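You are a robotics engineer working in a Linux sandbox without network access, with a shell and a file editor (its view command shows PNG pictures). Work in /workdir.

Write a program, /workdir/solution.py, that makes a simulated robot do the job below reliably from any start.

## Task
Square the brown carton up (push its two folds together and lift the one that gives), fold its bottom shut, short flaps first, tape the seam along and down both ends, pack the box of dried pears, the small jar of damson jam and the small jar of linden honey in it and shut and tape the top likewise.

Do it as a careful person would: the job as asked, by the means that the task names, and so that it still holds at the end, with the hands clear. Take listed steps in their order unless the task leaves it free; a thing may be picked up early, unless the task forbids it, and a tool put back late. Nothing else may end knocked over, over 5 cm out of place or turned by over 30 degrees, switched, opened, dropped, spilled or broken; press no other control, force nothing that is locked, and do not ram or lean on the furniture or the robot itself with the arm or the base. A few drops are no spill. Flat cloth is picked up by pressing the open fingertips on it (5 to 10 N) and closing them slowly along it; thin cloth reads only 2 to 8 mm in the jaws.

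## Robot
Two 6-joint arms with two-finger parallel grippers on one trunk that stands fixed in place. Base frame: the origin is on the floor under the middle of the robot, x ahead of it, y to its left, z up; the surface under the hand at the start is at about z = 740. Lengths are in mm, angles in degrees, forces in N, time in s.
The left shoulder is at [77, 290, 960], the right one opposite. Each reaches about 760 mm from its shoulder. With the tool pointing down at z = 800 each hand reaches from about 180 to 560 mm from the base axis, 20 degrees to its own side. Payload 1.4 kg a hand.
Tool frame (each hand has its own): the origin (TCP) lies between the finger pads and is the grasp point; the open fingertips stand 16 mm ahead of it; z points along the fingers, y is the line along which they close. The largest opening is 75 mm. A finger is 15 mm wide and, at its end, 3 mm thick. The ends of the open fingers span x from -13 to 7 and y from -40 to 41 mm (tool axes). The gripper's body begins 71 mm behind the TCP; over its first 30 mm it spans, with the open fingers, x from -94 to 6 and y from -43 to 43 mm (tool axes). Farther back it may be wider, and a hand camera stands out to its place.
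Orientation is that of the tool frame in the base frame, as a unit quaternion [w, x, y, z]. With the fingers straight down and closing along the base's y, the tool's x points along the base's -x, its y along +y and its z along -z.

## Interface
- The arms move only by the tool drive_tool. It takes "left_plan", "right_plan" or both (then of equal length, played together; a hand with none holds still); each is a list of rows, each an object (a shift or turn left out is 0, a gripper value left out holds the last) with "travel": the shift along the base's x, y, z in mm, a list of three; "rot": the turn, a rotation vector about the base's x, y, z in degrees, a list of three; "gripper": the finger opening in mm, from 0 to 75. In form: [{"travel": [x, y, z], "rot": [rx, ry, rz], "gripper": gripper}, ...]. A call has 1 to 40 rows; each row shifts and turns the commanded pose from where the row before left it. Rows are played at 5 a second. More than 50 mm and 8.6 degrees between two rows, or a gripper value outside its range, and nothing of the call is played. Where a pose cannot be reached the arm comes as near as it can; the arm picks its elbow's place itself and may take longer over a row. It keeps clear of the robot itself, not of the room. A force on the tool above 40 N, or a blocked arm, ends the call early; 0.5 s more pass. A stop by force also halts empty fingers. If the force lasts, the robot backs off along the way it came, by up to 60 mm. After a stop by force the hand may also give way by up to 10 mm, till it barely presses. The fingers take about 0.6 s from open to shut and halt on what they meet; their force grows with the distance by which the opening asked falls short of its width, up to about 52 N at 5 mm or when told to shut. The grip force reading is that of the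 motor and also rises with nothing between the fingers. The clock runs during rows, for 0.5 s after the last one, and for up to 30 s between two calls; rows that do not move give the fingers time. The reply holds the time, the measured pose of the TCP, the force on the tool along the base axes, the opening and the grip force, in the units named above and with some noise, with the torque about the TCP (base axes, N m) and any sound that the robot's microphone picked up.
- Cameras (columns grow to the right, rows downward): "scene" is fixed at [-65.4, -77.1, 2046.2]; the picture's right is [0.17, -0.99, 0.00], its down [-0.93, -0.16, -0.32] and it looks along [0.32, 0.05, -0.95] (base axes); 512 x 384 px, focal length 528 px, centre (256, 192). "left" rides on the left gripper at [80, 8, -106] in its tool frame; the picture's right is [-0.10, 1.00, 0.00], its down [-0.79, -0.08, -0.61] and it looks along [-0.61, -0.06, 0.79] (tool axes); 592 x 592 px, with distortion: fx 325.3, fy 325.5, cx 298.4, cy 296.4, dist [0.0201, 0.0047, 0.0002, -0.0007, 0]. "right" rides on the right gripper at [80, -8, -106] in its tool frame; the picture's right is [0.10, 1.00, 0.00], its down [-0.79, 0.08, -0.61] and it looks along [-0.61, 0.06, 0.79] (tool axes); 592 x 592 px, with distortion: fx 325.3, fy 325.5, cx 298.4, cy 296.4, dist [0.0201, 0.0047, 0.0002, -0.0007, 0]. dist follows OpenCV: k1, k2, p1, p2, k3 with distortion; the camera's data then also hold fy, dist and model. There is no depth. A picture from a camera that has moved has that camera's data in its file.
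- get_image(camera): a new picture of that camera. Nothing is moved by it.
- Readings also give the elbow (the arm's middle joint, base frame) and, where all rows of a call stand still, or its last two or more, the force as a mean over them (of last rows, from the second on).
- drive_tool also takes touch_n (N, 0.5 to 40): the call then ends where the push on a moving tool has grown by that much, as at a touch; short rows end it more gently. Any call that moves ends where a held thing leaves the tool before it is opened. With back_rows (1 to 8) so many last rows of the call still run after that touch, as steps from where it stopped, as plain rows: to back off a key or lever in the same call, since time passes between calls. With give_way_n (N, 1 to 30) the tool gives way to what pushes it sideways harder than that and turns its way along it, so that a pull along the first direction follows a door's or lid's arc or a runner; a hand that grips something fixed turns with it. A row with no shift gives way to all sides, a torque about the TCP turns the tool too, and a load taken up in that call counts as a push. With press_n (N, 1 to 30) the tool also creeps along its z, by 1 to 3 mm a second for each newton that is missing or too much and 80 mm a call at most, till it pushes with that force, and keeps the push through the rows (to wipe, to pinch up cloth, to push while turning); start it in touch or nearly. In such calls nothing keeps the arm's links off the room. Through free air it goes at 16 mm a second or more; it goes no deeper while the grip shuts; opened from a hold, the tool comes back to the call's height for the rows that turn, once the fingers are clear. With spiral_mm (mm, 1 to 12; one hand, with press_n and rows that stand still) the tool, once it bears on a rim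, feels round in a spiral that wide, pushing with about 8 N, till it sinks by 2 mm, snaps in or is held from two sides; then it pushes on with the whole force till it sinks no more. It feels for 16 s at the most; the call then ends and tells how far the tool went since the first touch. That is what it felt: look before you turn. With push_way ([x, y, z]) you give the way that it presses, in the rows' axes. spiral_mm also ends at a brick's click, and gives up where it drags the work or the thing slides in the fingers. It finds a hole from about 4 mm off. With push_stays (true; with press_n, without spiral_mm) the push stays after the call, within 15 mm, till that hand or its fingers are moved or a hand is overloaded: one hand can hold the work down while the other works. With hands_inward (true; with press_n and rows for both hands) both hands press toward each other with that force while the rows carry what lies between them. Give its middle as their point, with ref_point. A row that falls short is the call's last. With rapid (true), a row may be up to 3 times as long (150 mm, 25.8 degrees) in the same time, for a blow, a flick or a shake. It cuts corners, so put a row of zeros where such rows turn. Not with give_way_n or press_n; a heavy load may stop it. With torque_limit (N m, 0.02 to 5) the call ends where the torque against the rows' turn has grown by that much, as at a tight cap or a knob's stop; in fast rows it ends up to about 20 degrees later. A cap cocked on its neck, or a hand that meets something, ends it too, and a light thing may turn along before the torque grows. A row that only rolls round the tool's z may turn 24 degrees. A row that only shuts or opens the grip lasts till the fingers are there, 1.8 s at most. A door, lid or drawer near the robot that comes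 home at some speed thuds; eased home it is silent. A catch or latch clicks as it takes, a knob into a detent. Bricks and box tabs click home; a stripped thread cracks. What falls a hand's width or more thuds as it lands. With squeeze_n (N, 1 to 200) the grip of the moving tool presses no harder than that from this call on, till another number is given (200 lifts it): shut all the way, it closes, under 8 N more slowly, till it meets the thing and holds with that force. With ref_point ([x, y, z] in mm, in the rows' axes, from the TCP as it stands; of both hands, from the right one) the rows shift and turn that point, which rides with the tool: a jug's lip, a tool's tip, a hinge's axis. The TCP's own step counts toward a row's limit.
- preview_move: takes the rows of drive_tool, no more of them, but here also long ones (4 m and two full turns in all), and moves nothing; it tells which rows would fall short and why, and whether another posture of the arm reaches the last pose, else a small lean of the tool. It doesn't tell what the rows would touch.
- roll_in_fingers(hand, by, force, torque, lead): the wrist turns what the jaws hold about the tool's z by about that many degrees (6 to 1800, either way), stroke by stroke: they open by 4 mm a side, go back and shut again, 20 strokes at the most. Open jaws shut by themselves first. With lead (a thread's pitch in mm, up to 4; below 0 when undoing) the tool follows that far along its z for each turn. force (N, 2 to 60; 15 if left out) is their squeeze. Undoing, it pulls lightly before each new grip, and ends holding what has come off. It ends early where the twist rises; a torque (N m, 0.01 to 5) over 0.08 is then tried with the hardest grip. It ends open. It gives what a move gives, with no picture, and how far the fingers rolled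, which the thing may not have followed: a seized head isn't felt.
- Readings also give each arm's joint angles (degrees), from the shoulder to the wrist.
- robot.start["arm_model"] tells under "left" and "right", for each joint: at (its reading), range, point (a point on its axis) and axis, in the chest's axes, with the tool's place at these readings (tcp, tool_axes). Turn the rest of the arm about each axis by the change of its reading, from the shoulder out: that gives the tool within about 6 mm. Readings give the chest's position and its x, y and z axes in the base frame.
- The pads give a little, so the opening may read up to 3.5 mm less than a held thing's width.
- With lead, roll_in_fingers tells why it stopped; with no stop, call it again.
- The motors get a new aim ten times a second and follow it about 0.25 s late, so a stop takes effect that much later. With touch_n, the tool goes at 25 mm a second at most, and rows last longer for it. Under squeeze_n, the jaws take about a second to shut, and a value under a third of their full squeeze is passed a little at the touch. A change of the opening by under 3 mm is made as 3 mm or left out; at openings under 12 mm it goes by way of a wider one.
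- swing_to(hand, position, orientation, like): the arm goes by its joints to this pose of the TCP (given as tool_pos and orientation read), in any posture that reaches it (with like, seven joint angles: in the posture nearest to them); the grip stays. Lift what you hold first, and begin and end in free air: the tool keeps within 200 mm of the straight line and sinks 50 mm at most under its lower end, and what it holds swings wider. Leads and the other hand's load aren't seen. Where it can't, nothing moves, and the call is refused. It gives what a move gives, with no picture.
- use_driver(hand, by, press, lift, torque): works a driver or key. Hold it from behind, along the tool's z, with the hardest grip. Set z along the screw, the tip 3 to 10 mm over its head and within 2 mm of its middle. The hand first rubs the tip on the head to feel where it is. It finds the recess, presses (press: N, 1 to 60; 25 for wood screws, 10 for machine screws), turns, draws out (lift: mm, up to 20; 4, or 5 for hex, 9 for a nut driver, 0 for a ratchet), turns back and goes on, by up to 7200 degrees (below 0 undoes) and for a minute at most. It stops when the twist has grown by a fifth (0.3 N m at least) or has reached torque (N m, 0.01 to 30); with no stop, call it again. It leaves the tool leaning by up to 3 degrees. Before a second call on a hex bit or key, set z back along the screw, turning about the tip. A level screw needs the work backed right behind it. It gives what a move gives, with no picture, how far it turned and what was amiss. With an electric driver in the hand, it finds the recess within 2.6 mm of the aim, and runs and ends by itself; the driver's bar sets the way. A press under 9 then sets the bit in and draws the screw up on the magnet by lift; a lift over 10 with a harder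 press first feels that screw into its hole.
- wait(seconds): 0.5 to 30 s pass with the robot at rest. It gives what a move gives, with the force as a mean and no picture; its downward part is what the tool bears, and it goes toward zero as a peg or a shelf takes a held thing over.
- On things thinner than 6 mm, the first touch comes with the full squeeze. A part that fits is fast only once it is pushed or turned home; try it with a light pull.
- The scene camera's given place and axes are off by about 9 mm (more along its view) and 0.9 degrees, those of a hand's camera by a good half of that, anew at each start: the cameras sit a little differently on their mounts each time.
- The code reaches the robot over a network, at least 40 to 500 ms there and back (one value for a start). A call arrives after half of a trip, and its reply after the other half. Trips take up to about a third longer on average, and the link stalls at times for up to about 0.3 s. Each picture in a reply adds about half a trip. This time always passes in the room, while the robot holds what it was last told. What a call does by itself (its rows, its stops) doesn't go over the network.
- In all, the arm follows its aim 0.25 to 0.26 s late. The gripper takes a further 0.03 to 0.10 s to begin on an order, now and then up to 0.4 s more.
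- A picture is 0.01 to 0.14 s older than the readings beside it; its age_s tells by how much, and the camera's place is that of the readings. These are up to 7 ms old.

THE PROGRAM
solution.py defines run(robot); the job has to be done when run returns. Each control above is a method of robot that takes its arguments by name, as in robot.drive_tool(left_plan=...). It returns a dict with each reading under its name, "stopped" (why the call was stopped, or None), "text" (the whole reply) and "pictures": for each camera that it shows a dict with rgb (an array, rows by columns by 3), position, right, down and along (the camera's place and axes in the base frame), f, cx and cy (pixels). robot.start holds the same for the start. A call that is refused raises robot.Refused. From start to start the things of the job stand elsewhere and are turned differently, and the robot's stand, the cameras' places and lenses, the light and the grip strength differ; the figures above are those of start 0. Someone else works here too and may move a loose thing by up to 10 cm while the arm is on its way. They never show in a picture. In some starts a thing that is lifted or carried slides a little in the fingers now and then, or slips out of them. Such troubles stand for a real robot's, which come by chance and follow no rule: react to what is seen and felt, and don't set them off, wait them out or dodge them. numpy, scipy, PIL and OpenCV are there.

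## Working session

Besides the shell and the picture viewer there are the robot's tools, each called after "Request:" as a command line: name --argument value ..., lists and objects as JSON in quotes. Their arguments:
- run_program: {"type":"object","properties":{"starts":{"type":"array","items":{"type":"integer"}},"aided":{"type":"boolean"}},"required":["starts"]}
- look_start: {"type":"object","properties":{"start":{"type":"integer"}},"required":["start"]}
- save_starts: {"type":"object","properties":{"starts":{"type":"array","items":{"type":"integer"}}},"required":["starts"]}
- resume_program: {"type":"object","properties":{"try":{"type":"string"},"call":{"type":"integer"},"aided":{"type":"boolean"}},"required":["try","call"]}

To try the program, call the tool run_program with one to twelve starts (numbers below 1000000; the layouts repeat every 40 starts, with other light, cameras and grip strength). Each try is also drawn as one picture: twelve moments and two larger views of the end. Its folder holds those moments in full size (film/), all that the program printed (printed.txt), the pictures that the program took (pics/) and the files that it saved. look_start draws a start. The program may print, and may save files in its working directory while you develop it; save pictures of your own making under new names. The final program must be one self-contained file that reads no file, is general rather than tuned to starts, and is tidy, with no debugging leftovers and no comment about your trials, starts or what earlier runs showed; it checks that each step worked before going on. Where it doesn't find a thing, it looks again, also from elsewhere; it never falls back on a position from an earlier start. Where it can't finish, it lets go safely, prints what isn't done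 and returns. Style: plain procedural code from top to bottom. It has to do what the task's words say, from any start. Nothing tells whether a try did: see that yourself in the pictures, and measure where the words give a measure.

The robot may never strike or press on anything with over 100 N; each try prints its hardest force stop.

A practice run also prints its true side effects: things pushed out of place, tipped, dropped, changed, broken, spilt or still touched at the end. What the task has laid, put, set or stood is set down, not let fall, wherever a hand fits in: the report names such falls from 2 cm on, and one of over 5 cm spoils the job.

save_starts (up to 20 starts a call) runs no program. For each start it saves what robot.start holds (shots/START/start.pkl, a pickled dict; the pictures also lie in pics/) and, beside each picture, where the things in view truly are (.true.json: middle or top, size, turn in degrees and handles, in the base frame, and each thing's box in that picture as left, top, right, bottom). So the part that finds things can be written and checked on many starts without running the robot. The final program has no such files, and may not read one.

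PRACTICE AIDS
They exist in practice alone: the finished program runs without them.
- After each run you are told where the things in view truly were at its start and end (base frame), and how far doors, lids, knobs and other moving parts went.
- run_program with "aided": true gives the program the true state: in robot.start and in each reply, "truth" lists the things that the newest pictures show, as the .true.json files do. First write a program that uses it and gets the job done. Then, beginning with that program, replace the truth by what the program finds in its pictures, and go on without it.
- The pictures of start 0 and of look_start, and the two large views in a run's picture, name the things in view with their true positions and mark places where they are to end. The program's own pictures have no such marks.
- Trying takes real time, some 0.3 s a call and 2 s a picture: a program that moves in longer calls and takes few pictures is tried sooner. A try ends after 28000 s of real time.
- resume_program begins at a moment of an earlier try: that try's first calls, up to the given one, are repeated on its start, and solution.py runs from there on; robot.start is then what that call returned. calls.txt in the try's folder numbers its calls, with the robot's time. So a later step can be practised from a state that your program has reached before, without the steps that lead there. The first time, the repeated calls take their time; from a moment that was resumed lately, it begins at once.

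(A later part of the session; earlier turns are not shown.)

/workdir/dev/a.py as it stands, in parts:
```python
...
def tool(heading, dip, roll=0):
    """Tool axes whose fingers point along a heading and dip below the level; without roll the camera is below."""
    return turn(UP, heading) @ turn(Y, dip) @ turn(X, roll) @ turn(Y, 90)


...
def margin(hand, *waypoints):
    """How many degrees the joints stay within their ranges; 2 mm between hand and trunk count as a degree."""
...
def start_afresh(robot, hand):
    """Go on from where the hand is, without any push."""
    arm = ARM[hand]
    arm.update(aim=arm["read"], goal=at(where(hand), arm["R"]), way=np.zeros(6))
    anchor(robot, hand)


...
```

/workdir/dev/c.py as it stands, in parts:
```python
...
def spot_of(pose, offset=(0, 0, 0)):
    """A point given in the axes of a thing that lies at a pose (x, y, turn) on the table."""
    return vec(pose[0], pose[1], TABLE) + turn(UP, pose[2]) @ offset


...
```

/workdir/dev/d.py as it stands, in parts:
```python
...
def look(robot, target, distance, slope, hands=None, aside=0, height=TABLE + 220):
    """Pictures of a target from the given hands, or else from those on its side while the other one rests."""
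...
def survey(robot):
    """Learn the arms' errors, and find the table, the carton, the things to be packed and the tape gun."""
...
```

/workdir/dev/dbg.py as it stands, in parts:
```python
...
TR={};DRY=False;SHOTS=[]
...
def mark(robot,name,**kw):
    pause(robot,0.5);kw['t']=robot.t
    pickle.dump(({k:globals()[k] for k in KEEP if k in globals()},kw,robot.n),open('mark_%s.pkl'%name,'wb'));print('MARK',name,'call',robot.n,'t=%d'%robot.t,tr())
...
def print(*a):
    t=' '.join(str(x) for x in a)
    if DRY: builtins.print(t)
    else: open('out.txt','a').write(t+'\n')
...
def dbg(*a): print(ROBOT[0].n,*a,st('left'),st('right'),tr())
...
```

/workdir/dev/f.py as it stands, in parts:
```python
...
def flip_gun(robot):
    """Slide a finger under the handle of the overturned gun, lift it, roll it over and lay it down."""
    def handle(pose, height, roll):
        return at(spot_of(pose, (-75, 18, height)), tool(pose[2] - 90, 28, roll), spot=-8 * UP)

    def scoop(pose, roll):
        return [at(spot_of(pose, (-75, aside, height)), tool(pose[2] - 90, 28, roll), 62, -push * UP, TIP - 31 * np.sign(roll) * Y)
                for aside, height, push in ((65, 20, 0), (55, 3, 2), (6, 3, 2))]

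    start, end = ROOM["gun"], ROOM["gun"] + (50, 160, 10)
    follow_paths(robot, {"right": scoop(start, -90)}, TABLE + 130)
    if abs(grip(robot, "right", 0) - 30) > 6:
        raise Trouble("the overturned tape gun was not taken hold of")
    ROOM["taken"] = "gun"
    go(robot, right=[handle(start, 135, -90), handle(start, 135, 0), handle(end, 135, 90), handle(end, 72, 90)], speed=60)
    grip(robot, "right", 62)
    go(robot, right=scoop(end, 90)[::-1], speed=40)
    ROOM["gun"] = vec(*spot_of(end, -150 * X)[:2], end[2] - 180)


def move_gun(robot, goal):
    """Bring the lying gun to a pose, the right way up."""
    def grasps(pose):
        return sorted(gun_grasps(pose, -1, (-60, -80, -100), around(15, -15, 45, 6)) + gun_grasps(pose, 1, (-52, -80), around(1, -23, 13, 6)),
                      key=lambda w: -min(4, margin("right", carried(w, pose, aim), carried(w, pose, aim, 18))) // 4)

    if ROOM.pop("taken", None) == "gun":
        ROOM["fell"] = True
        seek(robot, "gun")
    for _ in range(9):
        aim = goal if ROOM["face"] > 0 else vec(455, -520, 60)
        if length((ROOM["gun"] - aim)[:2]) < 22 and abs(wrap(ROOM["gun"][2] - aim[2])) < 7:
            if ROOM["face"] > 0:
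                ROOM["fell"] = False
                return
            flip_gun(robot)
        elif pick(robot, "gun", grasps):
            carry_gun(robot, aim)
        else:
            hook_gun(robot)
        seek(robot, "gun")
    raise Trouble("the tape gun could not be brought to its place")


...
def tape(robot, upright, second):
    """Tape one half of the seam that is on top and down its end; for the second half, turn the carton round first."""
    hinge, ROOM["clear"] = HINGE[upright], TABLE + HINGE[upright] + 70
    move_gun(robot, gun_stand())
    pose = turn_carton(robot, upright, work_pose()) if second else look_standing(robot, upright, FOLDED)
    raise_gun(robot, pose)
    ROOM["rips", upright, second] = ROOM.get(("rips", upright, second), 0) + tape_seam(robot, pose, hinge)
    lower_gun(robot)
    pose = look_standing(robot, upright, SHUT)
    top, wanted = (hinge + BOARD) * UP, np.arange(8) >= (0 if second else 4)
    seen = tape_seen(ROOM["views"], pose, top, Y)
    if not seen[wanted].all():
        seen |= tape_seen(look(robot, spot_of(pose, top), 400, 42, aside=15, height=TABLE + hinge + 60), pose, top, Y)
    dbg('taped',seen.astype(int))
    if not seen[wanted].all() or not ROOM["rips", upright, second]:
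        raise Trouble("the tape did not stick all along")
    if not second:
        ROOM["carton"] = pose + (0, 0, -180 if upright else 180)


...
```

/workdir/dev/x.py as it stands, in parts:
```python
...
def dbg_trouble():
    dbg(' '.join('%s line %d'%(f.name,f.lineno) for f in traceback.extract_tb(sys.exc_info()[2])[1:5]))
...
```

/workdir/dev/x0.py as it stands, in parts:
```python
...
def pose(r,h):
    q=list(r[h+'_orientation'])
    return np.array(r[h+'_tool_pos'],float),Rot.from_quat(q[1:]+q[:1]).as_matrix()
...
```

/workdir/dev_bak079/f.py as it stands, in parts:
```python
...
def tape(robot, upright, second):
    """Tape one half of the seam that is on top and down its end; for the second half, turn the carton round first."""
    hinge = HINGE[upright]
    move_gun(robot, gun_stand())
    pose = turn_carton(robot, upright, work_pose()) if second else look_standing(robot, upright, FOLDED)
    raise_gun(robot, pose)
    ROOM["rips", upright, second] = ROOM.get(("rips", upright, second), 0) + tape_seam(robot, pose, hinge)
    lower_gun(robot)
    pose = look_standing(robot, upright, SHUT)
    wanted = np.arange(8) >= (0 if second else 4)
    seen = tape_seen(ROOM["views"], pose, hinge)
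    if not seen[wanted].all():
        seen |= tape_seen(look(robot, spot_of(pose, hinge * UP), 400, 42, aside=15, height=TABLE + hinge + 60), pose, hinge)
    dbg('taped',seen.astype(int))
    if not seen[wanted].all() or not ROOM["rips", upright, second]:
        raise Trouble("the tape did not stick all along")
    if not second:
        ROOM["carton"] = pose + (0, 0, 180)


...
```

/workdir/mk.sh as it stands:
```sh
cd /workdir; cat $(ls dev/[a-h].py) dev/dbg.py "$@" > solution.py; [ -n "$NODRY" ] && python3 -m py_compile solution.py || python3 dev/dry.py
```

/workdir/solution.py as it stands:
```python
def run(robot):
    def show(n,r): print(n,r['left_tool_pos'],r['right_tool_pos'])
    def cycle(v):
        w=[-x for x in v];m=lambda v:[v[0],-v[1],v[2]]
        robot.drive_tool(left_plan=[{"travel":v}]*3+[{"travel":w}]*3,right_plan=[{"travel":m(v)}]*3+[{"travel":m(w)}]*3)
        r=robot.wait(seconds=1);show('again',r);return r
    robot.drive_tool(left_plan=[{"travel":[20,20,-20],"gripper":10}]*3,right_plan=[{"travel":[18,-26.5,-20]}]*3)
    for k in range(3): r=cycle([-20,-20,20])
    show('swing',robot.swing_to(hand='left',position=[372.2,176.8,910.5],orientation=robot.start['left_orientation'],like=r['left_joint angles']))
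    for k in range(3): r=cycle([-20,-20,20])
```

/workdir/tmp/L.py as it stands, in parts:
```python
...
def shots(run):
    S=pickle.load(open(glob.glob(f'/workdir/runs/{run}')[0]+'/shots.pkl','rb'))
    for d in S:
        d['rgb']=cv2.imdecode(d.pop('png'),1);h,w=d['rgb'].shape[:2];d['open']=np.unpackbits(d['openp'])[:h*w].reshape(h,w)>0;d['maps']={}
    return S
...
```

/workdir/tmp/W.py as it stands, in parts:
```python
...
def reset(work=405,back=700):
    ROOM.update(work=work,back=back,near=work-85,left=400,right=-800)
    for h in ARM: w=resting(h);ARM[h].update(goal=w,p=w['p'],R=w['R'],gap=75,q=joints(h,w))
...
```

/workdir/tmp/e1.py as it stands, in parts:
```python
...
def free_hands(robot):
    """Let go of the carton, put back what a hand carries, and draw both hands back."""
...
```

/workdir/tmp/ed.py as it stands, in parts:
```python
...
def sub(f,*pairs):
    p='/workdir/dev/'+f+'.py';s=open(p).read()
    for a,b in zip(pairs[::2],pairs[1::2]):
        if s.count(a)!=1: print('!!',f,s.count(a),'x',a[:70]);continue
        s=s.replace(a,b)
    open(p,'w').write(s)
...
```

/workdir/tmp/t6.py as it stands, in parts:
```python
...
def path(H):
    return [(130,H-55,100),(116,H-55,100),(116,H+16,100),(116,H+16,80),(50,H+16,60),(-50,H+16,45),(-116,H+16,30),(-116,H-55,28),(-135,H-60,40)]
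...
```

```bash
cd /workdir && cat tmp/ed.py && cat tmp/t56.py && cat tmp/t67.py && cat tmp/W.py && cat dev/dbg.py dev/dry.py
```

```text
import sys
def sub(f,*pairs):
    p='/workdir/dev/'+f+'.py';s=open(p).read()
    for a,b in zip(pairs[::2],pairs[1::2]):
        if s.count(a)!=1: print('!!',f,s.count(a),'x',a[:70]);continue
        s=s.replace(a,b)
    open(p,'w').write(s)
def put(f,*defs):
    """replace (or append) top level functions"""
    import re
    p='/workdir/dev/'+f+'.py';s=open(p).read()
    for d in defs:
        d=d.strip('\n')+'\n';name=re.match(r'def (\w+)',d).group(1)
        m=re.search(r'^def %s\(.*?(?=^\n\n\S|\Z)'%name,s,re.S|re.M)
        s=s[:m.start()]+d+s[m.end():] if m else s.rstrip('\n')+'\n\n\n'+d
    open(p,'w').write(s)
def cut(f,*names):
    import re
    p='/workdir/dev/'+f+'.py';s=open(p).read()
    for name in names:
        s,n=re.subn(r'^def %s\(.*?(^\n\n(?=\S)|\Z)'%name,'',s,1,re.S|re.M)
        if not n: print('!! no',name)
    open(p,'w').write(s)
from W import *
import L
def f(work,dx,dy,dyaw,up):
    reset(work,work+142);ROOM['carton']=vec(work+dx,-70+dy,125+dyaw)
    def ls(r,u,fl,g=None):
        g=ROOM['carton'] if g is None else g;look(r, spot_of(g, 0.8 * HINGE[u] * UP), 420, 56, None, -20, TABLE + HINGE[u] + 100);Q.append(g.round());return g
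    Q=[];L.look_standing=ls;turn_carton(Ideal(),up,work_pose())
    if not up: ROOM['carton']=work_pose();turn_carton(Ideal(),up,vec(work,-60,-94))
    if dx>0 and dy<0 and dyaw>0 and work>400: print(*Q)
ALL[0]=1
for up in (True,): sweep(f,list(itertools.product((385,429),(-15,15),(-20,10),(-8,8),(up,))))
from W import *
import L
L.grip=lambda r,h,o,s=0:o or 30
def f(dx,dy,da):
    reset(400,650);ROOM['face']=-1;ROOM['gun']=vec(455+dx,-520+dy,60+da);flip_gun(Ideal())
ALL[0]=1;sweep(f,list(itertools.product((-14,14),(-14,14),(-6,6))))
reset(415,700);ROOM['face']=1;aim=gun_stand()
for x,y in ((400,-420),(480,-420),(540,-420),(580,-420),(620,-350),(660,-350),(560,-550),(560,-200)):
    o=''
    for a in range(-180,180,15):
        p=ROOM['gun']=vec(x,y,a);g=choose_grasp('right','gun',gun_grasps(p,-1,(-60,-80,-100),around(15,-15,45,6))+gun_grasps(p,1,(-52,-80),around(1,-23,13,6)))
        if g: o+='G'
        else:
            try: hook_gun(Ideal());o+='h'
            except Trouble: o+='.'
    print(x,y,o)
# offline sweep: run steps against an ideal robot, record margins per go() call
from L import *
import L,traceback
from scipy.spatial import cKDTree
REC=[];ALL=[0];GUNNED=[0]
def hull(o): return np.unique(np.vstack([(s[:,None]+s).reshape(-1,3)/2 for s in gripper_solids(o)+[BOOM]]+[MOTOR]),axis=0)
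HG,HC=hull(22),hull(0)
GP=np.vstack([block(range(-153,-22,26),(-29,-7),(14,44)),drum(55,4,54)+vec(38,7.5,0),drum(12,2,56)[::3]+vec(141,-50,0),block(range(-20,141,20),(-45,-20),(0,))])
class Ideal:
    def __getattr__(s,n): return lambda **k: None
def armpts(h,w):
    P=links(h,joints(h,w))[0];return np.vstack([np.linspace(P[i],P[i+1],8) for i in (1,2,3,4)])
def mygo(robot,left=None,right=None,**k):
    paths={h:[w] if isinstance(w,dict) else list(w) for h,w in(('left',left),('right',right)) if w}
    n=max(map(len,paths.values()));P={h:[ARM[h]['goal']]+paths.get(h,[]) for h in ARM};P={h:p+p[-1:]*(n+1-len(p)) for h,p in P.items()}
    m=np.full(7,999.)
    for i in range(n):
        for t in(0.33,0.67,1):
            w={h:between(P[h][i],P[h][i+1],t) for h in ARM};c={h:(HG if GUNNED[0] and h=='right' else HAND)@w[h]['R'].T+w[h]['p'] for h in ARM};a={h:armpts(h,w[h]) for h in ARM}
            d=lambda A,B:cKDTree(A).query(B)[0].min()
            al=np.vstack(list(c.values())+[L.EXTRA(w)]);al=al[(np.abs(al[:,1]+100)<350)&(al[:,2]<1040)]
            m=np.minimum(m,[margin('left',w['left']),margin('right',w['right']),d(c['left'],c['right']),min(d(a['left'],c['right'])-45,d(a['right'],c['left'])-45,d(a['left'],a['right'])-90),(ROOM['back']+0.65*(al[:,2]-TABLE)-al[:,0]).min() if len(al) else 999,min(np.hypot(a[h][:,0]+30,(np.abs(a[h][:,1])-40).clip(0)).min()-78 for h in ARM),d((GP@ROOM['held'][1].T+ROOM['held'][0])@w['right']['R'].T+w['right']['p'],HC@w['left']['R'].T+w['left']['p']) if GUNNED[0] else 999])
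    for h in ARM: w=P[h][-1];ARM[h].update(goal=dict(w,grip=None),p=w['p'],R=w['R'],q=joints(h,w))
    f=[x for x in traceback.extract_stack() if '/dev/' in x.filename and x.name not in('both','travel','look','rest','follow')];REC.append(('%s:%d'%(f[-1].name,f[-1].lineno) if f else '-',m));return 'rip snap'
L.EXTRA=lambda w:np.zeros((0,3));L.go=mygo;L.pause=L.dbg=lambda *a:None;L.grip=lambda r,h,o,s=0:o or 3;L.take=lambda r,c:None
def reset(work=405,back=700):
    ROOM.update(work=work,back=back,near=work-85,left=400,right=-800)
    for h in ARM: w=resting(h);ARM[h].update(goal=w,p=w['p'],R=w['R'],gap=75,q=joints(h,w))
def sweep(fn,cases,lim=(4,4,25,25,10,15,15)):
    R={}
    for c in cases:
        REC.clear()
        try: fn(*c)
        except Trouble as e: print(c,e) if str(e) not in R.setdefault(0,[]) else 0;R[0].append(str(e))
        for k,m in REC: R.setdefault(k,[]).append((m,c))
    R.pop(0,0)
    for k,v in R.items():
        M=np.array([m for m,c in v]);bad=['%s%s'%(n,v[M[:,i].argmin()][1]) for i,n in enumerate(('L','R','hh','arm','leaf','mast','gun')) if M[:,i].min()<lim[i]]
        (bad or ALL[0]) and print(k,M.min(0).round().astype(int),*bad)


import os,time,pickle,sys,traceback,builtins
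np.set_printoptions(precision=1,suppress=True,linewidth=170)
TR={};DRY=False;SHOTS=[]
class Spy:
    def __init__(s,robot):
        s.r=robot;s.start=robot.start;s.Refused=robot.Refused;s.n=0;s.t=0;s.log=[];s.k=0
        s.upd(robot.start)
    def upd(s,r):
        if 'truth' in r:
            for t in TR.values(): t['old']=True
            for t in r['truth']: TR[t['name'].replace('brown carton ','')]=dict(t)
    def __getattr__(s,name):
        def f(**kw):
            r=getattr(s.r,name)(**kw);s.n+=1;s.upd(r)
            if 'time_s' in r:
                s.t=r['time_s']
                extra=[l for l in r['text'].split('\n') if not l.startswith(('left_','right_','chest','time_s','truth','stops so far')) and 'joints allow' not in l]
                if extra and not DRY: print('   !',s.n,' | '.join(extra)[:260])
            s.log.append((s.n,name,{k:v for k,v in r.items() if k!='pictures'},{h:dict(ARM[h]) for h in ARM}))
            return r
        return f
def tr():
    o=[]
    for n,t in TR.items():
        if t.get('old'): continue
        if n=='brown carton': o.insert(0,'C%s y%d t%s'%([int(x) for x in t['centre']],t['yaw'],t.get('tilt')))
        elif 'now' in t: o+=[''.join(w[0] for w in n.replace('back','K').split()[:2])+'%d'%t['now']]*(abs(t['now'])>2.5 and n not in('back wall','right wall') and not('bottom' in n and TR.get('brown carton',{'centre':[0,0,999]})['centre'][2]<800 and t['now']>88))
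    return ' '.join(sorted([x for x in o if x[2:]!='0'],key=lambda s:(s[0]!='C',s[1],s[0])))
_take=take
def take(robot,camera):
    v=_take(robot,camera)
    if not DRY:
        d={k:x for k,x in v.items() if not(isinstance(x,np.ndarray) and x.size>100) and k!='maps'}
        d.update(png=cv2.imencode('.png',v['rgb'])[1],openp=np.packbits(v['open']),n=robot.n,truth={k:dict(t) for k,t in TR.items()},arm={h:dict(ARM[h]) for h in ARM},by=[f.name for f in traceback.extract_stack()][-6:-1])
        SHOTS.append(d)
    return v
def snap(robot,label,cams=('scene',)):
    for c in cams:
        g=take(robot,c);robot.k+=1
        cv2.imwrite('s%02d_%s_%s.png'%(robot.k,label,c[0]),g['rgb'][:,:,::-1])
    print(robot.n,label,tr())
def st(h):
    a=ARM[h];g=a['goal'];f=lambda v:','.join('%d'%round(x) for x in v);return '%s e%s F%s g%.0f'%(h[0].upper(),f(where(h,g['spot'])-g['p']-g['R']@g['spot']),f(a['force']),a['gap'])
KEEP=['ARM','TR','ROOM']
def mark(robot,name,**kw):
    pause(robot,0.5);kw['t']=robot.t
    pickle.dump(({k:globals()[k] for k in KEEP if k in globals()},kw,robot.n),open('mark_%s.pkl'%name,'wb'));print('MARK',name,'call',robot.n,'t=%d'%robot.t,tr())
def restore(robot,path):
    g,kw,robot.n=pickle.load(open('/workdir/runs/'+path,'rb'))
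    for k in g: globals()[k].update(g[k])
    for h in ARM: ARM[h].setdefault('adrift',True)
    if not DRY and 'time_s' in robot.start: note(robot.start)
    return kw
def print(*a):
    t=' '.join(str(x) for x in a)
    if DRY: builtins.print(t)
    else: open('out.txt','a').write(t+'\n')
_run=globals().get('run')
def run(robot):
    robot=Spy(robot);ROBOT[:]=[robot]
    if 'time_s' in robot.start:
        note(robot.start)
        for h in ARM: ARM[h].update(aim=ARM[h]["read"],goal=at(where(h),ARM[h]["R"]))
    try: main(robot)
    except Exception: print(' '.join('%s line %d'%(f.name,f.lineno) for f in traceback.extract_tb(sys.exc_info()[2])),repr(sys.exc_info()[1]))
    print('END call',robot.n,'t=%d'%robot.t,'cpu=%d'%time.process_time())
    pickle.dump(robot.log,open('log.pkl','wb'));pickle.dump(SHOTS,open('shots.pkl','wb'))
def standing(sign=1):
    t=TR['brown carton'];W=turn(UP,t['yaw']);c=vec(*t['centre'])+sign*72*W[:,1];c[2]=0;return [c,W]
def resumed(robot):
    """find the mark that fits a resumed start"""
    import glob
    if DRY:
        f=sorted(glob.glob('/workdir/runs/*/mark_%s.pkl'%os.environ.get('M','*')),key=os.path.getmtime)[-1];kw=restore(robot,f[14:]);kw['name']=f.split('mark_')[1][:-4]
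        globals().update(find_standing=lambda v,g,f,u:(g,90,f),find_gun=lambda v:ROOM['gun'],find_good=lambda v,n,a=None:ROOM[n],settle=lambda *a:None,check_gun=lambda r:None,grip=lambda r,h,o,s=200:o or(21 if s==200 else 44));return kw
    if robot.start.get('time_s',1)==0: return None
    for f in sorted(glob.glob('/workdir/runs/*/mark_*.pkl'),key=os.path.getmtime)[::-1]:
        g,kw,n=pickle.load(open(f,'rb'))
        if 'ROOM' in g and all(length(g['ARM'][h]['read'][0]-robot.start[h+'_tool_pos'])<0.45 for h in ARM) and abs(kw.get('t',robot.start['time_s'])-robot.start['time_s'])<0.45:
            kw=restore(robot,f[14:]);kw['name']=f.split('mark_')[1][:-4];print('resumed',f[14:]);return kw
    raise Exception('no mark')
def dbg(*a): print(ROBOT[0].n,*a,st('left'),st('right'),tr())
ROBOT=[]
def tpose():
    t=TR['brown carton'];up=t['tilt']>45 and t['centre'][2]<830
    ws=[vec(*TR[n]['centre']) for n in('brown carton','back wall')];c=(ws[0]+ws[1])/2
    return vec(c[0],c[1],wrap(bearing(ws[1]-ws[0]),180)-90)
def true_standing(T):
    a,b=vec(*T['brown carton']['centre']),vec(*T['back wall']['centre']);c=(a+b)/2;up=c[2]<830;k='top' if up else 'bottom'
    yaw=wrap(T['brown carton']['yaw']+70,180)-70;W=turn(UP,yaw)
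    fl=[0]*4
    for n in('front','right','back','left'):
        t=T.get(f'{n} {k} flap')
        if t:
            s,m,_=W.T@(vec(*t['centre'])-c);i=(2 if m>0 else 0) if n in('front','back') else (1 if s>0 else 3);fl[i]=t['now']
    return vec(c[0],c[1],yaw),(bearing(b-a)-yaw)%180,vec(*fl),up
def gunerr(pose=None,hinge=0):
    if not TR: return ''
    t=TR['red tape gun'];a=ARM['right']
    if pose is not None:
        p=true_standing(TR)[0];W=turn(UP,p[2]);c,h=(W.T@(vec(*x)-spot_of(p,hinge*UP)) for x in(t['centre'],t['handles'][0]));d=c-h
        return 'read %s true %s'%((turn(UP,-pose[2])@(where('right',ROOM['held'][0]+ROOM['held'][1]@ROLLER)-spot_of(pose,hinge*UP))).round(),(c+turn(Y,11-bearing(d[::2]))@vec(141.5,d[1]*1.52,-50.5)).round() if not t.get('old') else '-')
    if t.get('old'): return '-'
    c,h=(a['R'].T@(vec(*p)-a['p']) for p in(t['centre'],t['handles'][0]));return (c+(c-h)*141.5/93)[::2]
import sys,pickle,json,os,runpy,numpy as np
from scipy.spatial.transform import Rotation as Rot
os.makedirs('/workdir/tmp/dry',exist_ok=True);os.chdir('/workdir/tmp/dry')
S=int(os.environ.get('S',1))
G={'__name__':'sol'};exec(compile(open('/workdir/solution.py').read(),'solution.py','exec'),G)
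G['DRY']=True
class Mock:
    class Refused(Exception):pass
    def __init__(s):
        s.start=pickle.load(open(f'/workdir/shots/{S}/start.pkl','rb'))
        s.start['truth']=sum([json.load(open(f'/workdir/shots/{S}/pics/000_{c}.true.json'))['things'] for c in('scene','left','right')],[])
        s.r=dict(s.start,text='rip',stopped=None);s.lo={h:np.full(6,999.) for h in G['SIDE']};s.hi={h:np.full(6,-999.) for h in G['SIDE']};s.t=0
    def drive_tool(s,**kw):
        r=dict(s.r)
        for h in('left','right'):
            a=G['ARM'][h];p,R=a['aim'];rows=kw.get(h+'_plan',[])
            p2,R2=p,R
            for row in rows:
                if 'gripper' in row:r[h+'_opening']=max(3,row['gripper'])
            for row in rows[::-1]:
                q=G['joints_for'](h,p2,R2);s.lo[h]=np.minimum(s.lo[h],q);s.hi[h]=np.maximum(s.hi[h],q)
                p2=p2-row.get('travel',[0,0,0]);R2=Rot.from_rotvec(-np.radians(row.get('rot',[0,0,0]))).as_matrix()@R2
            x,y,z,w=Rot.from_matrix(R).as_quat();r[h+'_tool_pos']=list(p);r[h+'_orientation']=[w,x,y,z]
            r[h+'_joint angles']=list(np.insert(G['joints_for'](h,p,R),2,0))
        s.t+=0.7+0.2*len(kw.get('left_plan',kw.get('right_plan')))
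        r.pop('truth',None);s.r=r;return r
    def wait(s,**kw):return s.r
    swing_to=wait
    def get_image(s,**kw):return {'pictures':s.start['pictures']}
m=Mock()
G['print']=lambda *a,**k: (print(*a) if 'line ' in str(a) or 'rouble' in str(a) or 'DONE' in str(a) or os.environ.get('V') else None)
G['run'](m)
for h in m.lo:print('dry',h,m.lo[h].round(),m.hi[h].round(),'t=%d'%m.t)
```

```bash
cd /workdir && python3 - <<'E'
import sys;sys.path.insert(0,'tmp')
from ed import *
sub('f','pose + (0, 0, -180 if upright else 180)','pose + (0, 0, 180)')
E
cd tmp && python3 t56.py 2>&1 | tail -15; python3 t67.py 2>&1 | tail -16
```

```text
[444. -90. 133.] [438. -74.  63.] [434. -70.  -7.] [431. -69. -55.]
turn_carton:94 [  8   6 151 187 245 175 999]
follow_paths:377 [  3   6  83  76  45 152 999] L(385, -15, -20, 8, True)
follow_paths:378 [  3  11  52  74   9 151 999] L(385, -15, -20, 8, True) leaf(385, 15, 10, 8, True)
turn_carton:110 [  6   6  77 104  89 181 999]
follow_paths:377 [ 27   3 565 491 297 175 999] R(-14, 14, -6)
follow_paths:378 [ 27   1 665 522 239 175 999] R(-14, 14, -6)
flip_gun:72 [ 27  15 572 519 181 175 999]
flip_gun:74 [ 27  -6 564 518 156 175 999] R(-14, 14, -6)
400 -420 GGGGGGGGGGGGGGGGGGGGGGGG
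480 -420 GGGGGGGGGGGGGGGGGGGGGGGG
540 -420 GGGGGGGGGGGGGGGGGGGGGGGG
580 -420 hGGGGGGGGGGGGGGGhhhhhhhh
620 -350 hhhhhhhGGGGGGGGGhhhhhhhh
660 -350 hhhhhhhhGGGGGGGGhhhhhhhh
560 -550 hhhhhhGGGGGGGGGhhhhhhhhh
560 -200 GGGGGGGGGGGGGGGGGGhhGGGG
```

```bash
cd /workdir/tmp && cat > t68.py <<'E'
from W import *
import L
reset(400,650)
def handle(pose, height, roll): return at(spot_of(pose, (-75, 18, height)), tool(pose[2] - 90, 28, roll), spot=-8 * UP)
def scoop(pose, roll):
    return [at(spot_of(pose, (-75, aside, height)), tool(pose[2] - 90, 28, roll), 62, -push * UP, TIP - 31 * np.sign(roll) * Y)
                for aside, height, push in ((65, 20, 0), (55, 3, 2), (6, 3, 2))]
for roll in (-90,90):
  for a in (50,60,70,80):
    print(roll,a)
    for x in (455,485,515,545):
        print('  ',x,[int(min(margin('right',*scoop(vec(x+dx,y+dy,a+da),roll),handle(vec(x+dx,y+dy,a+da),135,roll)) for dx,dy,da in itertools.product((-14,14),(-14,14),(-6,6)))) for y in (-580,-540,-500,-460,-420,-380,-340)])
E
python3 t68.py
```

```text
-90 50
   455 [8, 3, -1, -5, -5, -3, 3]
   485 [15, 10, 5, 3, 3, 5, 11]
   515 [20, 15, 12, 11, 11, 13, 18]
   545 [25, 21, 19, 18, 18, 20, 24]
-90 60
   455 [9, 3, -1, -6, -11, -12, -11]
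   485 [14, 10, 6, 1, -1, -1, 0]
   515 [17, 16, 12, 8, 6, 6, 7]
   545 [19, 22, 18, 15, 13, 13, 14]
-90 70
   455 [3, 6, 0, -7, -10, -14, -16]
   485 [6, 9, 6, 1, 0, -4, -5]
   515 [9, 11, 12, 9, 7, 4, 3]
   545 [11, 13, 16, 15, 13, 11, 11]
-90 80
   455 [-8, -4, -1, -1, -9, -15, -15]
   485 [-4, -1, 2, 4, 0, -4, -4]
   515 [0, 2, 5, 9, 6, 4, 4]
   545 [1, 4, 8, 11, 13, 11, 11]
90 50
   455 [-7, -7, -8, -16, -19, -26, -27]
   485 [6, 5, 0, -4, -8, -12, -12]
   515 [16, 11, 7, 4, 0, -1, -8]
   545 [21, 17, 14, 11, 7, 1, -7]
90 60
   455 [-7, -7, -7, -11, -20, -26, -26]
   485 [6, 6, 4, -3, -9, -12, -13]
   515 [21, 16, 9, 4, 0, -1, -3]
   545 [26, 20, 15, 10, 8, 7, 5]
90 70
   455 [-7, -7, -7, -7, -10, -20, -28]
   485 [6, 6, 6, 5, -2, -9, -14]
   515 [21, 21, 17, 10, 4, 0, -3]
   545 [34, 27, 21, 15, 10, 6, 5]
90 80
   455 [-5, -5, -5, -5, -5, -6, -17]
   485 [9, 9, 9, 9, 9, 0, -7]
   515 [24, 24, 24, 20, 13, 6, 1]
   545 [39, 38, 31, 24, 18, 12, 8]
```

```bash
cd /workdir && python3 - <<'E'
import sys;sys.path.insert(0,'tmp')
from ed import *
sub('f','ROOM["gun"] + (50, 160, 10)','ROOM["gun"] + (50, 120, 10)','vec(455, -520, 60)','vec(480, -550, 57)')
E
cat tmp/L.py; cat dev/b.py | sed -n 1,60p
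```

```text
# load dev modules for offline work:  from L import *
import os,glob,pickle,json,sys,time
for _f in 'abcdefgh':
    if os.path.exists(f'/workdir/dev/{_f}.py'): exec(compile(open(f'/workdir/dev/{_f}.py').read(),f'/workdir/dev/{_f}.py','exec'))
np.set_printoptions(precision=1,suppress=True,linewidth=170)
def shots(run):
    S=pickle.load(open(glob.glob(f'/workdir/runs/{run}')[0]+'/shots.pkl','rb'))
    for d in S:
        d['rgb']=cv2.imdecode(d.pop('png'),1);h,w=d['rgb'].shape[:2];d['open']=np.unpackbits(d['openp'])[:h*w].reshape(h,w)>0;d['maps']={}
    return S
def draw(view,solids,col=(0,255,0),im=None):
    im=view['rgb'][:,:,::-1].copy() if im is None else im
    for s in solids:
        p,d=pixels(view,s)
        if d.min()>10: cv2.polylines(im,[cv2.convexHull(np.int32(p*16))],True,col,1,cv2.LINE_AA,4)
    return im
def grid(ims,cols,scale=1,out='/workdir/tmp/m.png'):
    ims=[cv2.resize(i if i.ndim==3 else cv2.cvtColor(i,8),None,fx=scale,fy=scale,interpolation=cv2.INTER_AREA if scale<1 else cv2.INTER_CUBIC) for i in ims]
    h=max(i.shape[0] for i in ims);w=max(i.shape[1] for i in ims)
    ims=[np.pad(i,((0,h-i.shape[0]),(0,w-i.shape[1]),(0,0))) for i in ims];ims+=[ims[0]*0]*(-len(ims)%cols)
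    cv2.imwrite(out,np.vstack([np.hstack(ims[i:i+cols]) for i in range(0,len(ims),cols)]))
def text(im,t): im=np.ascontiguousarray(im);cv2.putText(im,str(t),(4,22),0,0.7,(0,255,255),2);return im
def surveyed(run):
    S=shots(run);ARM.update(S[min(13,len(S)-1)]['arm']);V=S[:12]
    for v in V: v['place'],v['axes']=camera_pose(v)
    return V,S[11]['truth']
def layout(s):
    T={}
    for c in('scene','left','right'):
        for t in json.load(open(f'/workdir/shots/{s}/pics/000_{c}.true.json'))['things']: T[t['name'].replace('brown carton ','')]=t
    return T
def surveyed(run,k=16):
    S=shots(run);ARM.update(S[min(k,len(S)-1)]['arm']);V=S[:16]
    L=pickle.load(open(glob.glob(f'/workdir/runs/{run}')[0]+'/log.pkl','rb'));ARM.update(L[-1][3])
    for v in V: v['place'],v['axes']=camera_pose(v)
    balance(V);return V,S
def room(run):
    f=sorted(glob.glob(f'/workdir/runs/{run}/mark_*'),key=os.path.getmtime)[-1];g,kw,n=pickle.load(open(f,'rb'));ROOM.update(g['ROOM']);ARM.update(g['ARM']);return kw
def true_standing(T):
    a,b=vec(*T['brown carton']['centre']),vec(*T['back wall']['centre']);c=(a+b)/2;up=c[2]<830;k='top' if up else 'bottom'
    yaw=wrap(T['brown carton']['yaw']+70,180)-70;W=turn(UP,yaw)
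    fl=[0]*4
    for n in('front','right','back','left'):
        t=T.get(f'{n} {k} flap')
        if t:
            s,m,_=W.T@(vec(*t['centre'])-c);i=(2 if m>0 else 0) if n in('front','back') else (1 if s>0 else 3);fl[i]=t['now']
    return vec(c[0],c[1],yaw),(bearing(b-a)-yaw)%180,vec(*fl),up


# ---------------------------------------------------------------- cameras

def arm_solids(hand, own):
    """The arm's parts as convex solids; to its own camera, only those ahead of it."""
    arm = ARM[hand]
    solids = placed(gripper_solids(arm["gap"]) + ([] if own else [MOTOR, BOOM]), arm["p"], arm["R"])
    if not own:
        points, cube = links(hand, arm["q"])[0] + arm["shift"], block((-40, 40), (-40, 40), (-40, 40))
        solids += [np.vstack([points[i] + cube, points[i + 1] + cube]) for i in (1, 2, 3)]
    return solids


def pixels(view, points):
    """Columns, rows and depths of points in a view."""
    local = (points - view["place"]) @ view["axes"]
    depth = local[..., 2]
    return view["centre"] + view["f"] * local[..., :2] / np.maximum(depth, 10)[..., None], depth


def outline(view, solids, corner=(0, 0), size=None):
    """The pixels that convex solids cover in a view, or in a part of it."""
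    mask = np.zeros(size or view["rgb"].shape[:2], np.uint8)
    for solid in solids:
        spots, depth = pixels(view, solid)
        if depth.max() > 10:
            cv2.fillConvexPoly(mask, cv2.convexHull(np.int32((spots - corner) * 16)), 1, shift=4)
    return mask


def camera_pose(shot):
    """Where a hand's camera truly was, given its place by the readings and the arm's state then."""
    hand, motors = shot["camera"], shot["motors"]
    p0, R0 = pose_for(hand, motors)
    p, R = true_pose(hand, motors + shot["bend"] + ARM[hand]["zero"])
    mount = ARM[hand]["mount"]
    return p + R @ (R0.T @ (shot["told"][0] - p0) + mount[:3]), R @ twist(mount[3:]) @ R0.T @ shot["told"][1]


def take(robot, camera):
    """A hand's picture, freed of distortion, with its camera's data and the pixels that the arms do not hide."""
    picture, arm = robot.get_image(camera=camera)["pictures"][camera], ARM[camera]
    f, centre = picture["f"], vec(picture["cx"], picture["cy"])
    lens, plain = (vec((f, 0, centre[0]), (0, fy, centre[1]), (0, 0, 1)) for fy in (picture.get("fy", f), f))
    rgb = cv2.undistort(np.ascontiguousarray(picture["rgb"]), lens, vec(*picture.get("dist", np.zeros(5))), None, plain)
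    axes = Rotation.from_matrix(np.column_stack([picture[k] for k in ("right", "down", "along")])).as_matrix()
    view = {"camera": camera, "rgb": rgb, "f": f, "centre": centre, "told": (vec(*picture["position"]), axes),
            "motors": arm["motors"], "bend": arm["q"] - arm["motors"] - arm["zero"]}
    view["place"], view["axes"] = camera_pose(view)
    hands = [camera] if arm["load"][0] else ARM
    hidden = outline(view, [solid for hand in hands for solid in arm_solids(hand, hand == camera)])
    view["open"] = (cv2.dilate(hidden, np.ones((13, 13), np.uint8)) == 0) & rgb.any(axis=2)
    return view


def matches(views):
    """Pairs of sight lines, in their cameras' axes, that show the same detail in two views."""
    sift, found, pairs = cv2.SIFT_create(1500, contrastThreshold=0.02), [], []
    for view in views:
```

```bash
cd /workdir/tmp && cat > t69.py <<'E'
from L import *
for r in (2,3,6,44,45):
    S=shots('080_start%d'%r)
    print(r,[(v['n'],v['camera'][0],v['by'][-2][:4]) for v in S[-14:]])
E
python3 t69.py; for s in 2 3 6 44 45; do echo "== $s"; grep -E "Trouble|FAILED" ../runs/080_start$s/out.txt | cut -c1-150; done
```

```text
2 [(328, 'r', 'rais'), (336, 'r', 'rais'), (339, 'r', 'rais'), (344, 'l', 'tape'), (346, 'l', 'tape'), (359, 'r', 'lowe'), (371, 'l', 'look'), (372, 'r', 'look'), (375, 'l', 'tape'), (376, 'r', 'tape'), (387, 'l', 'look'), (388, 'r', 'look'), (392, 'r', 'rais'), (398, 'r', 'rais')]
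3 [(324, 'r', 'look'), (340, 'l', 'look'), (341, 'r', 'look'), (355, 'l', 'look'), (356, 'r', 'look'), (367, 'l', 'look'), (368, 'r', 'look'), (373, 'r', 'rais'), (383, 'r', 'rais'), (396, 'l', 'look'), (397, 'r', 'look'), (413, 'l', 'look'), (414, 'r', 'look'), (419, 'r', 'rais')]
6 [(293, 'r', 'look'), (303, 'l', 'look'), (304, 'r', 'look'), (318, 'l', 'look'), (319, 'r', 'look'), (329, 'l', 'look'), (330, 'r', 'look'), (335, 'r', 'rais'), (339, 'r', 'rais'), (352, 'l', 'look'), (353, 'r', 'look'), (370, 'l', 'look'), (371, 'r', 'look'), (376, 'r', 'rais')]
44 [(227, 'r', 'look'), (237, 'l', 'look'), (238, 'r', 'look'), (289, 'l', 'look'), (290, 'r', 'look'), (296, 'r', 'move'), (317, 'r', 'seek'), (320, 'l', 'look'), (321, 'r', 'look'), (326, 'r', 'rais'), (336, 'r', 'rais'), (349, 'l', 'look'), (350, 'r', 'look'), (354, 'r', 'rais')]
45 [(457, 'r', 'rais'), (463, 'r', 'rais'), (466, 'r', 'rais'), (470, 'l', 'tape'), (472, 'l', 'tape'), (484, 'r', 'lowe'), (496, 'l', 'look'), (497, 'r', 'look'), (500, 'l', 'tape'), (501, 'r', 'tape'), (512, 'l', 'look'), (513, 'r', 'look'), (518, 'r', 'rais'), (524, 'r', 'rais')]
== 2
Trouble in taping one half of the bottom: the tape did not stick all along.
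Trouble in taping one half of the bottom: the tape did not stick all along.
Trouble in taping one half of the bottom: a move was stopped (stopped in row 15 (right hand): the held thing left the tool; the commanded pose is now 
FAILED taping one half of the bottom
== 3
Trouble in taping the other half of the bottom: a move was stopped (stopped in row 21 (right hand): the held thing left the tool; the commanded pose i
Trouble in taping the other half of the bottom: the tape gun is out of reach.
Trouble in taping the other half of the bottom: the tape gun could not be brought to its place.
FAILED taping the other half of the bottom
== 6
Trouble in taping the other half of the bottom: a move was stopped (stopped in row 24 (right hand): the held thing left the tool; the commanded pose i
Trouble in taping the other half of the bottom: the tape gun is out of reach.
Trouble in taping the other half of the bottom: the tape gun could not be brought to its place.
FAILED taping the other half of the bottom
== 44
Trouble in taping one half of the bottom: a move was stopped (stopped in row 13 (right hand): the held thing left the tool; the commanded pose is now 
Trouble in taping one half of the bottom: the tape gun is out of reach.
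Trouble in taping one half of the bottom: the tape gun could not be brought to its place.
FAILED taping one half of the bottom
== 45
Trouble in taping one half of the bottom: the tape gun slipped from the fingers.
Trouble in taping the other half of the bottom: the tape did not stick all along.
Trouble in taping the other half of the bottom: the tape did not stick all along.
Trouble in taping the other half of the bottom: a move was stopped (stopped in row 11 (right hand): the held thing left the tool; the commanded pose i
FAILED taping the other half of the bottom
```

```bash
cd /workdir && cat > dev/x1.py <<'E'
def main(robot):
    for h in ARM: start_afresh(robot,h)
    survey(robot);mark(robot,'g0')
    aim=vec(480,-550,57);aim[:2]=spot_of(aim,36*Y)[:2]
    move_gun(robot,aim);print('gun',ROOM['gun'],TR['red tape gun'])
    mark(robot,'g1')
    ROOM['gun'][:2]=spot_of(ROOM['gun'],-36*Y)[:2]
    try: flip_gun(robot)
    except Trouble as e: print(e);dbg_trouble();free_hands(robot)
    dbg('flipped',ROOM['gun'])
    for d,s,a in ((380,55,0),(300,70,0),(380,55,25),(380,55,-25)):
        look(robot, spot_of(ROOM['gun']), d, s, ("right",),a)
    look(robot,vec(550, -400, TABLE),420,43)
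    print(TR['red tape gun'])
    mark(robot,'g2')
E
NODRY=1 ./mk.sh dev/x.py dev/x1.py
```

```text
(no output)
```

Request:
run_program --starts '[2,7,12]' --aided true

```text
start 2: the program ran to its end; ended at 147 s after 94 calls; force stops 1, the hardest at 40 N; side effects: none; picture: runs/083_start2/film.png
truly, at the start (base frame, mm): brown carton middle [303.0, -167.0, 742.0], turned -74.0 degrees; box of dried pears middle [481.0, 174.0, 770.0], turned -117.0 degrees; brown carton inside top [260.0, -180.0, 813.0], turned -74.0 degrees; small jar of damson jam middle [334.0, 103.0, 776.0], turned -139.0 degrees; small jar of linden honey middle [562.0, -18.0, 776.0], turned -33.0 degrees; brown carton back wall middle [342.0, -301.0, 751.0], turned to 178.0 degrees (shut 90.0, open 0.0); brown carton back top flap middle [425.0, -277.0, 751.0], turned to 0.0 degrees (shut 90.0, open 0.0); brown carton front top flap middle [386.0, -143.0, 742.0], turned to 0.0 degrees (shut 90.0, open 0.0); brown carton left wall middle [295.0, -138.0, 748.0], turned to 2.0 degrees (shut 90.0, open 0.0); brown carton left top flap middle [374.0, -115.0, 748.0], turned to 0.0 degrees (shut 90.0, open 0.0); brown carton back bottom flap middle [259.0, -326.0, 751.0], turned to 0.0 degrees (shut 90.0, open 0.0); brown carton front bottom flap middle [220.0, -191.0, 742.0], turned to 0.0 degrees (shut 90.0, open 0.0); brown carton left bottom flap middle [216.0, -161.0, 748.0], turned to 0.0 degrees (shut 90.0, open 0.0); folded green t-shirt middle [377.0, 690.0, 771.0], turned -89.0 degrees; folded blue t-shirt middle [380.0, 694.0, 750.0], turned -91.0 degrees; red tape gun middle [418.0, -563.0, 769.0], turned 21.0 degrees
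truly, at the end (base frame, mm): brown carton middle [303.0, -167.0, 742.0], turned -74.0 degrees; box of dried pears middle [481.0, 174.0, 770.0], turned -117.0 degrees; brown carton inside top [260.0, -180.0, 813.0], turned -74.0 degrees; small jar of damson jam middle [334.0, 103.0, 776.0], turned -139.0 degrees; small jar of linden honey middle [562.0, -18.0, 776.0], turned -33.0 degrees; brown carton back wall middle [342.0, -301.0, 751.0], turned to 178.0 degrees (shut 90.0, open 0.0); brown carton back bottom flap middle [259.0, -326.0, 751.0], turned to 0.0 degrees (shut 90.0, open 0.0); brown carton back top flap middle [425.0, -277.0, 751.0], turned to 0.0 degrees (shut 90.0, open 0.0); red tape gun middle [459.0, -543.0, 769.0], turned 57.0 degrees; brown carton front bottom flap middle [220.0, -191.0, 742.0], turned to 0.0 degrees (shut 90.0, open 0.0); brown carton front top flap middle [386.0, -143.0, 742.0], turned to 0.0 degrees (shut 90.0, open 0.0); brown carton left wall middle [295.0, -138.0, 748.0], turned to 2.0 degrees (shut 90.0, open 0.0); brown carton left bottom flap middle [216.0, -161.0, 748.0], turned to 0.0 degrees (shut 90.0, open 0.0); brown carton left top flap middle [374.0, -115.0, 748.0], turned to 0.0 degrees (shut 90.0, open 0.0); folded green t-shirt middle [377.0, 690.0, 771.0], turned -89.0 degrees; folded blue t-shirt middle [380.0, 694.0, 750.0], turned -91.0 degrees
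truly, parts that move: brown carton back wall turns from 90 (shut) to 0 (open) degrees: 178 at the start, 178 to 178 on the way, 178 at the end; brown carton back top flap turns from 90 (shut) to 0 (open) degrees: 0 at the start, 0 to 0 on the way, 0 at the end; brown carton front top flap turns from 90 (shut) to 0 (open) degrees: 0 at the start, 0 to 0 on the way, 0 at the end; brown carton left wall turns from 90 (shut) to 0 (open) degrees: 2 at the start, 2 to 2 on the way, 2 at the end; brown carton left top flap turns from 90 (shut) to 0 (open) degrees: 0 at the start, 0 to 0 on the way, 0 at the end; brown carton back bottom flap turns from 90 (shut) to 0 (open) degrees: 0 at the start, 0 to 0 on the way, 0 at the end; brown carton front bottom flap turns from 90 (shut) to 0 (open) degrees: 0 at the start, 0 to 0 on the way, 0 at the end; brown carton left bottom flap turns from 90 (shut) to 0 (open) degrees: 0 at the start, 0 to 0 on the way, 0 at the end

start 7: the program ran to its end; ended at 184 s after 97 calls; force stops 1, the hardest at 40 N; side effects: none; picture: runs/083_start7/film.png
truly, at the start (base frame, mm): box of dried pears middle [562.0, 67.0, 770.0], turned -156.0 degrees; brown carton inside top [483.0, -165.0, 813.0], turned -121.0 degrees; small jar of damson jam middle [403.0, -20.0, 776.0], turned -113.0 degrees; small jar of linden honey middle [437.0, 141.0, 776.0], turned 146.0 degrees; brown carton back bottom flap middle [375.0, -264.0, 751.0], turned to 0.0 degrees (shut 90.0, open 0.0); brown carton front bottom flap middle [447.0, -144.0, 742.0], turned to 0.0 degrees (shut 90.0, open 0.0); brown carton back wall middle [450.0, -308.0, 751.0], turned to 178.0 degrees (shut 90.0, open 0.0); brown carton left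 bottom flap middle [465.0, -120.0, 748.0], turned to 0.0 degrees (shut 90.0, open 0.0); brown carton left wall middle [536.0, -162.0, 748.0], turned to 2.0 degrees (shut 90.0, open 0.0); brown carton back top flap middle [524.0, -352.0, 751.0], turned to 0.0 degrees (shut 90.0, open 0.0); folded green t-shirt middle [427.0, 640.0, 771.0], turned -89.0 degrees; folded blue t-shirt middle [430.0, 644.0, 750.0], turned -91.0 degrees; brown carton front top flap middle [595.0, -232.0, 742.0], turned to 0.0 degrees (shut 90.0, open 0.0); brown carton left top flap middle [607.0, -204.0, 748.0], turned to 0.0 degrees (shut 90.0, open 0.0)
truly, at the end (base frame, mm): brown carton middle [521.0, -188.0, 745.0], turned -121.0 degrees; box of dried pears middle [562.0, 67.0, 770.0], turned -156.0 degrees; brown carton inside top [481.0, -167.0, 817.0], turned -121.0 degrees; small jar of damson jam middle [403.0, -20.0, 776.0], turned -113.0 degrees; small jar of linden honey middle [437.0, 141.0, 776.0], turned 146.0 degrees; brown carton right bottom flap middle [363.0, -292.0, 742.0], turned to 0.0 degrees (shut 90.0, open 0.0); brown carton right wall middle [434.0, -334.0, 742.0], turned to 2.0 degrees (shut 90.0, open 0.0); brown carton back bottom flap middle [375.0, -264.0, 749.0], turned to 0.0 degrees (shut 90.0, open 0.0); brown carton back wall middle [450.0, -308.0, 749.0], turned to 178.0 degrees (shut 90.0, open 0.0); brown carton right top flap middle [505.0, -376.0, 742.0], turned to -0.0 degrees (shut 90.0, open 0.0); brown carton back top flap middle [524.0, -352.0, 749.0], turned to 0.5 degrees (shut 90.0, open 0.0); red tape gun middle [460.0, -534.0, 769.0], turned 56.0 degrees; brown carton front bottom flap middle [447.0, -143.0, 745.0], turned to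 -0.0 degrees (shut 90.0, open 0.0); brown carton left bottom flap middle [465.0, -120.0, 753.0], turned to 0.0 degrees (shut 90.0, open 0.0); brown carton left wall middle [536.0, -162.0, 753.0], turned to 2.0 degrees (shut 90.0, open 0.0); brown carton front top flap middle [595.0, -232.0, 745.0], turned to -0.0 degrees (shut 90.0, open 0.0)
truly, parts that move: brown carton back bottom flap turns from 90 (shut) to 0 (open) degrees: 0 at the start, 0 to 0 on the way, 0 at the end; brown carton front bottom flap turns from 90 (shut) to 0 (open) degrees: 0 at the start, 0 to 0 on the way, -0 at the end; brown carton back wall turns from 90 (shut) to 0 (open) degrees: 178 at the start, 178 to 178 on the way, 178 at the end; brown carton left bottom flap turns from 90 (shut) to 0 (open) degrees: 0 at the start, 0 to 0 on the way, 0 at the end; brown carton left wall turns from 90 (shut) to 0 (open) degrees: 2 at the start, 2 to 2 on the way, 2 at the end; brown carton back top flap turns from 90 (shut) to 0 (open) degrees: 0 at the start, 0 to 0.5 on the way, 0.5 at the end; brown carton front top flap turns from 90 (shut) to 0 (open) degrees: 0 at the start, 0 to 0 on the way, -0 at the end; brown carton left top flap turns from 90 (shut) to 0 (open) degrees: 0 at the start, 0 to 0 on the way, 0 at the end

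start 12: the program ran to its end; ended at 149 s after 93 calls; force stops 1, the hardest at 40 N; side effects: none; picture: runs/083_start12/film.png
truly, at the start (base frame, mm): brown carton middle [520.0, -94.0, 742.0], turned -101.0 degrees; box of dried pears middle [531.0, 217.0, 770.0], turned 70.0 degrees; brown carton inside top [476.0, -86.0, 813.0], turned -101.0 degrees; small jar of damson jam middle [394.0, 151.0, 776.0], turned -3.0 degrees; small jar of linden honey middle [517.0, 110.0, 776.0], turned -107.0 degrees; brown carton back bottom flap middle [408.0, -215.0, 751.0], turned to 0.0 degrees (shut 90.0, open 0.0); brown carton front bottom flap middle [435.0, -78.0, 742.0], turned to 0.0 degrees (shut 90.0, open 0.0); brown carton left bottom flap middle [445.0, -49.0, 748.0], turned to 0.0 degrees (shut 90.0, open 0.0); brown carton back wall middle [493.0, -232.0, 751.0], turned to 178.0 degrees (shut 90.0, open 0.0); brown carton left wall middle [526.0, -65.0, 748.0], turned to 2.0 degrees (shut 90.0, open 0.0); brown carton back top flap middle [577.0, -248.0, 751.0], turned to 0.0 degrees (shut 90.0, open 0.0); brown carton front top flap middle [605.0, -111.0, 742.0], turned to 0.0 degrees (shut 90.0, open 0.0); brown carton left top flap middle [607.0, -81.0, 748.0], turned to 0.0 degrees (shut 90.0, open 0.0); red tape gun middle [497.0, -446.0, 769.0], turned 32.0 degrees
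truly, at the end (base frame, mm): brown carton middle [520.0, -94.0, 742.0], turned -101.0 degrees; box of dried pears middle [531.0, 217.0, 770.0], turned 70.0 degrees; brown carton inside top [476.0, -86.0, 813.0], turned -101.0 degrees; small jar of damson jam middle [394.0, 151.0, 776.0], turned -3.0 degrees; small jar of linden honey middle [517.0, 110.0, 776.0], turned -107.0 degrees; brown carton right bottom flap middle [406.0, -245.0, 744.0], turned to -0.0 degrees (shut 90.0, open 0.0); brown carton back bottom flap middle [408.0, -215.0, 751.0], turned to 0.0 degrees (shut 90.0, open 0.0); red tape gun middle [456.0, -533.0, 769.0], turned 57.0 degrees; brown carton right wall middle [487.0, -261.0, 744.0], turned to 2.0 degrees (shut 90.0, open 0.0); brown carton back wall middle [493.0, -232.0, 751.0], turned to 178.0 degrees (shut 90.0, open 0.0); brown carton right top flap middle [568.0, -277.0, 744.0], turned to -0.0 degrees (shut 90.0, open 0.0); brown carton back top flap middle [577.0, -248.0, 751.0], turned to 0.0 degrees (shut 90.0, open 0.0); brown carton front bottom flap middle [435.0, -78.0, 742.0], turned to 0.0 degrees (shut 90.0, open 0.0); brown carton left bottom flap middle [445.0, -49.0, 748.0], turned to 0.0 degrees (shut 90.0, open 0.0); brown carton left wall middle [526.0, -65.0, 748.0], turned to 2.0 degrees (shut 90.0, open 0.0); brown carton front top flap middle [605.0, -111.0, 742.0], turned to 0.0 degrees (shut 90.0, open 0.0)
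truly, parts that move: brown carton back bottom flap turns from 90 (shut) to 0 (open) degrees: 0 at the start, 0 to 0 on the way, 0 at the end; brown carton front bottom flap turns from 90 (shut) to 0 (open) degrees: 0 at the start, 0 to 0 on the way, 0 at the end; brown carton left bottom flap turns from 90 (shut) to 0 (open) degrees: 0 at the start, 0 to 0 on the way, 0 at the end; brown carton back wall turns from 90 (shut) to 0 (open) degrees: 178 at the start, 178 to 178 on the way, 178 at the end; brown carton left wall turns from 90 (shut) to 0 (open) degrees: 2 at the start, 2 to 2 on the way, 2 at the end; brown carton back top flap turns from 90 (shut) to 0 (open) degrees: 0 at the start, 0 to 0 on the way, 0 at the end; brown carton front top flap turns from 90 (shut) to 0 (open) degrees: 0 at the start, 0 to 0 on the way, 0 at the end; brown carton left top flap turns from 90 (shut) to 0 (open) degrees: 0 at the start, 0 to 0 on the way, 0 at the end
```

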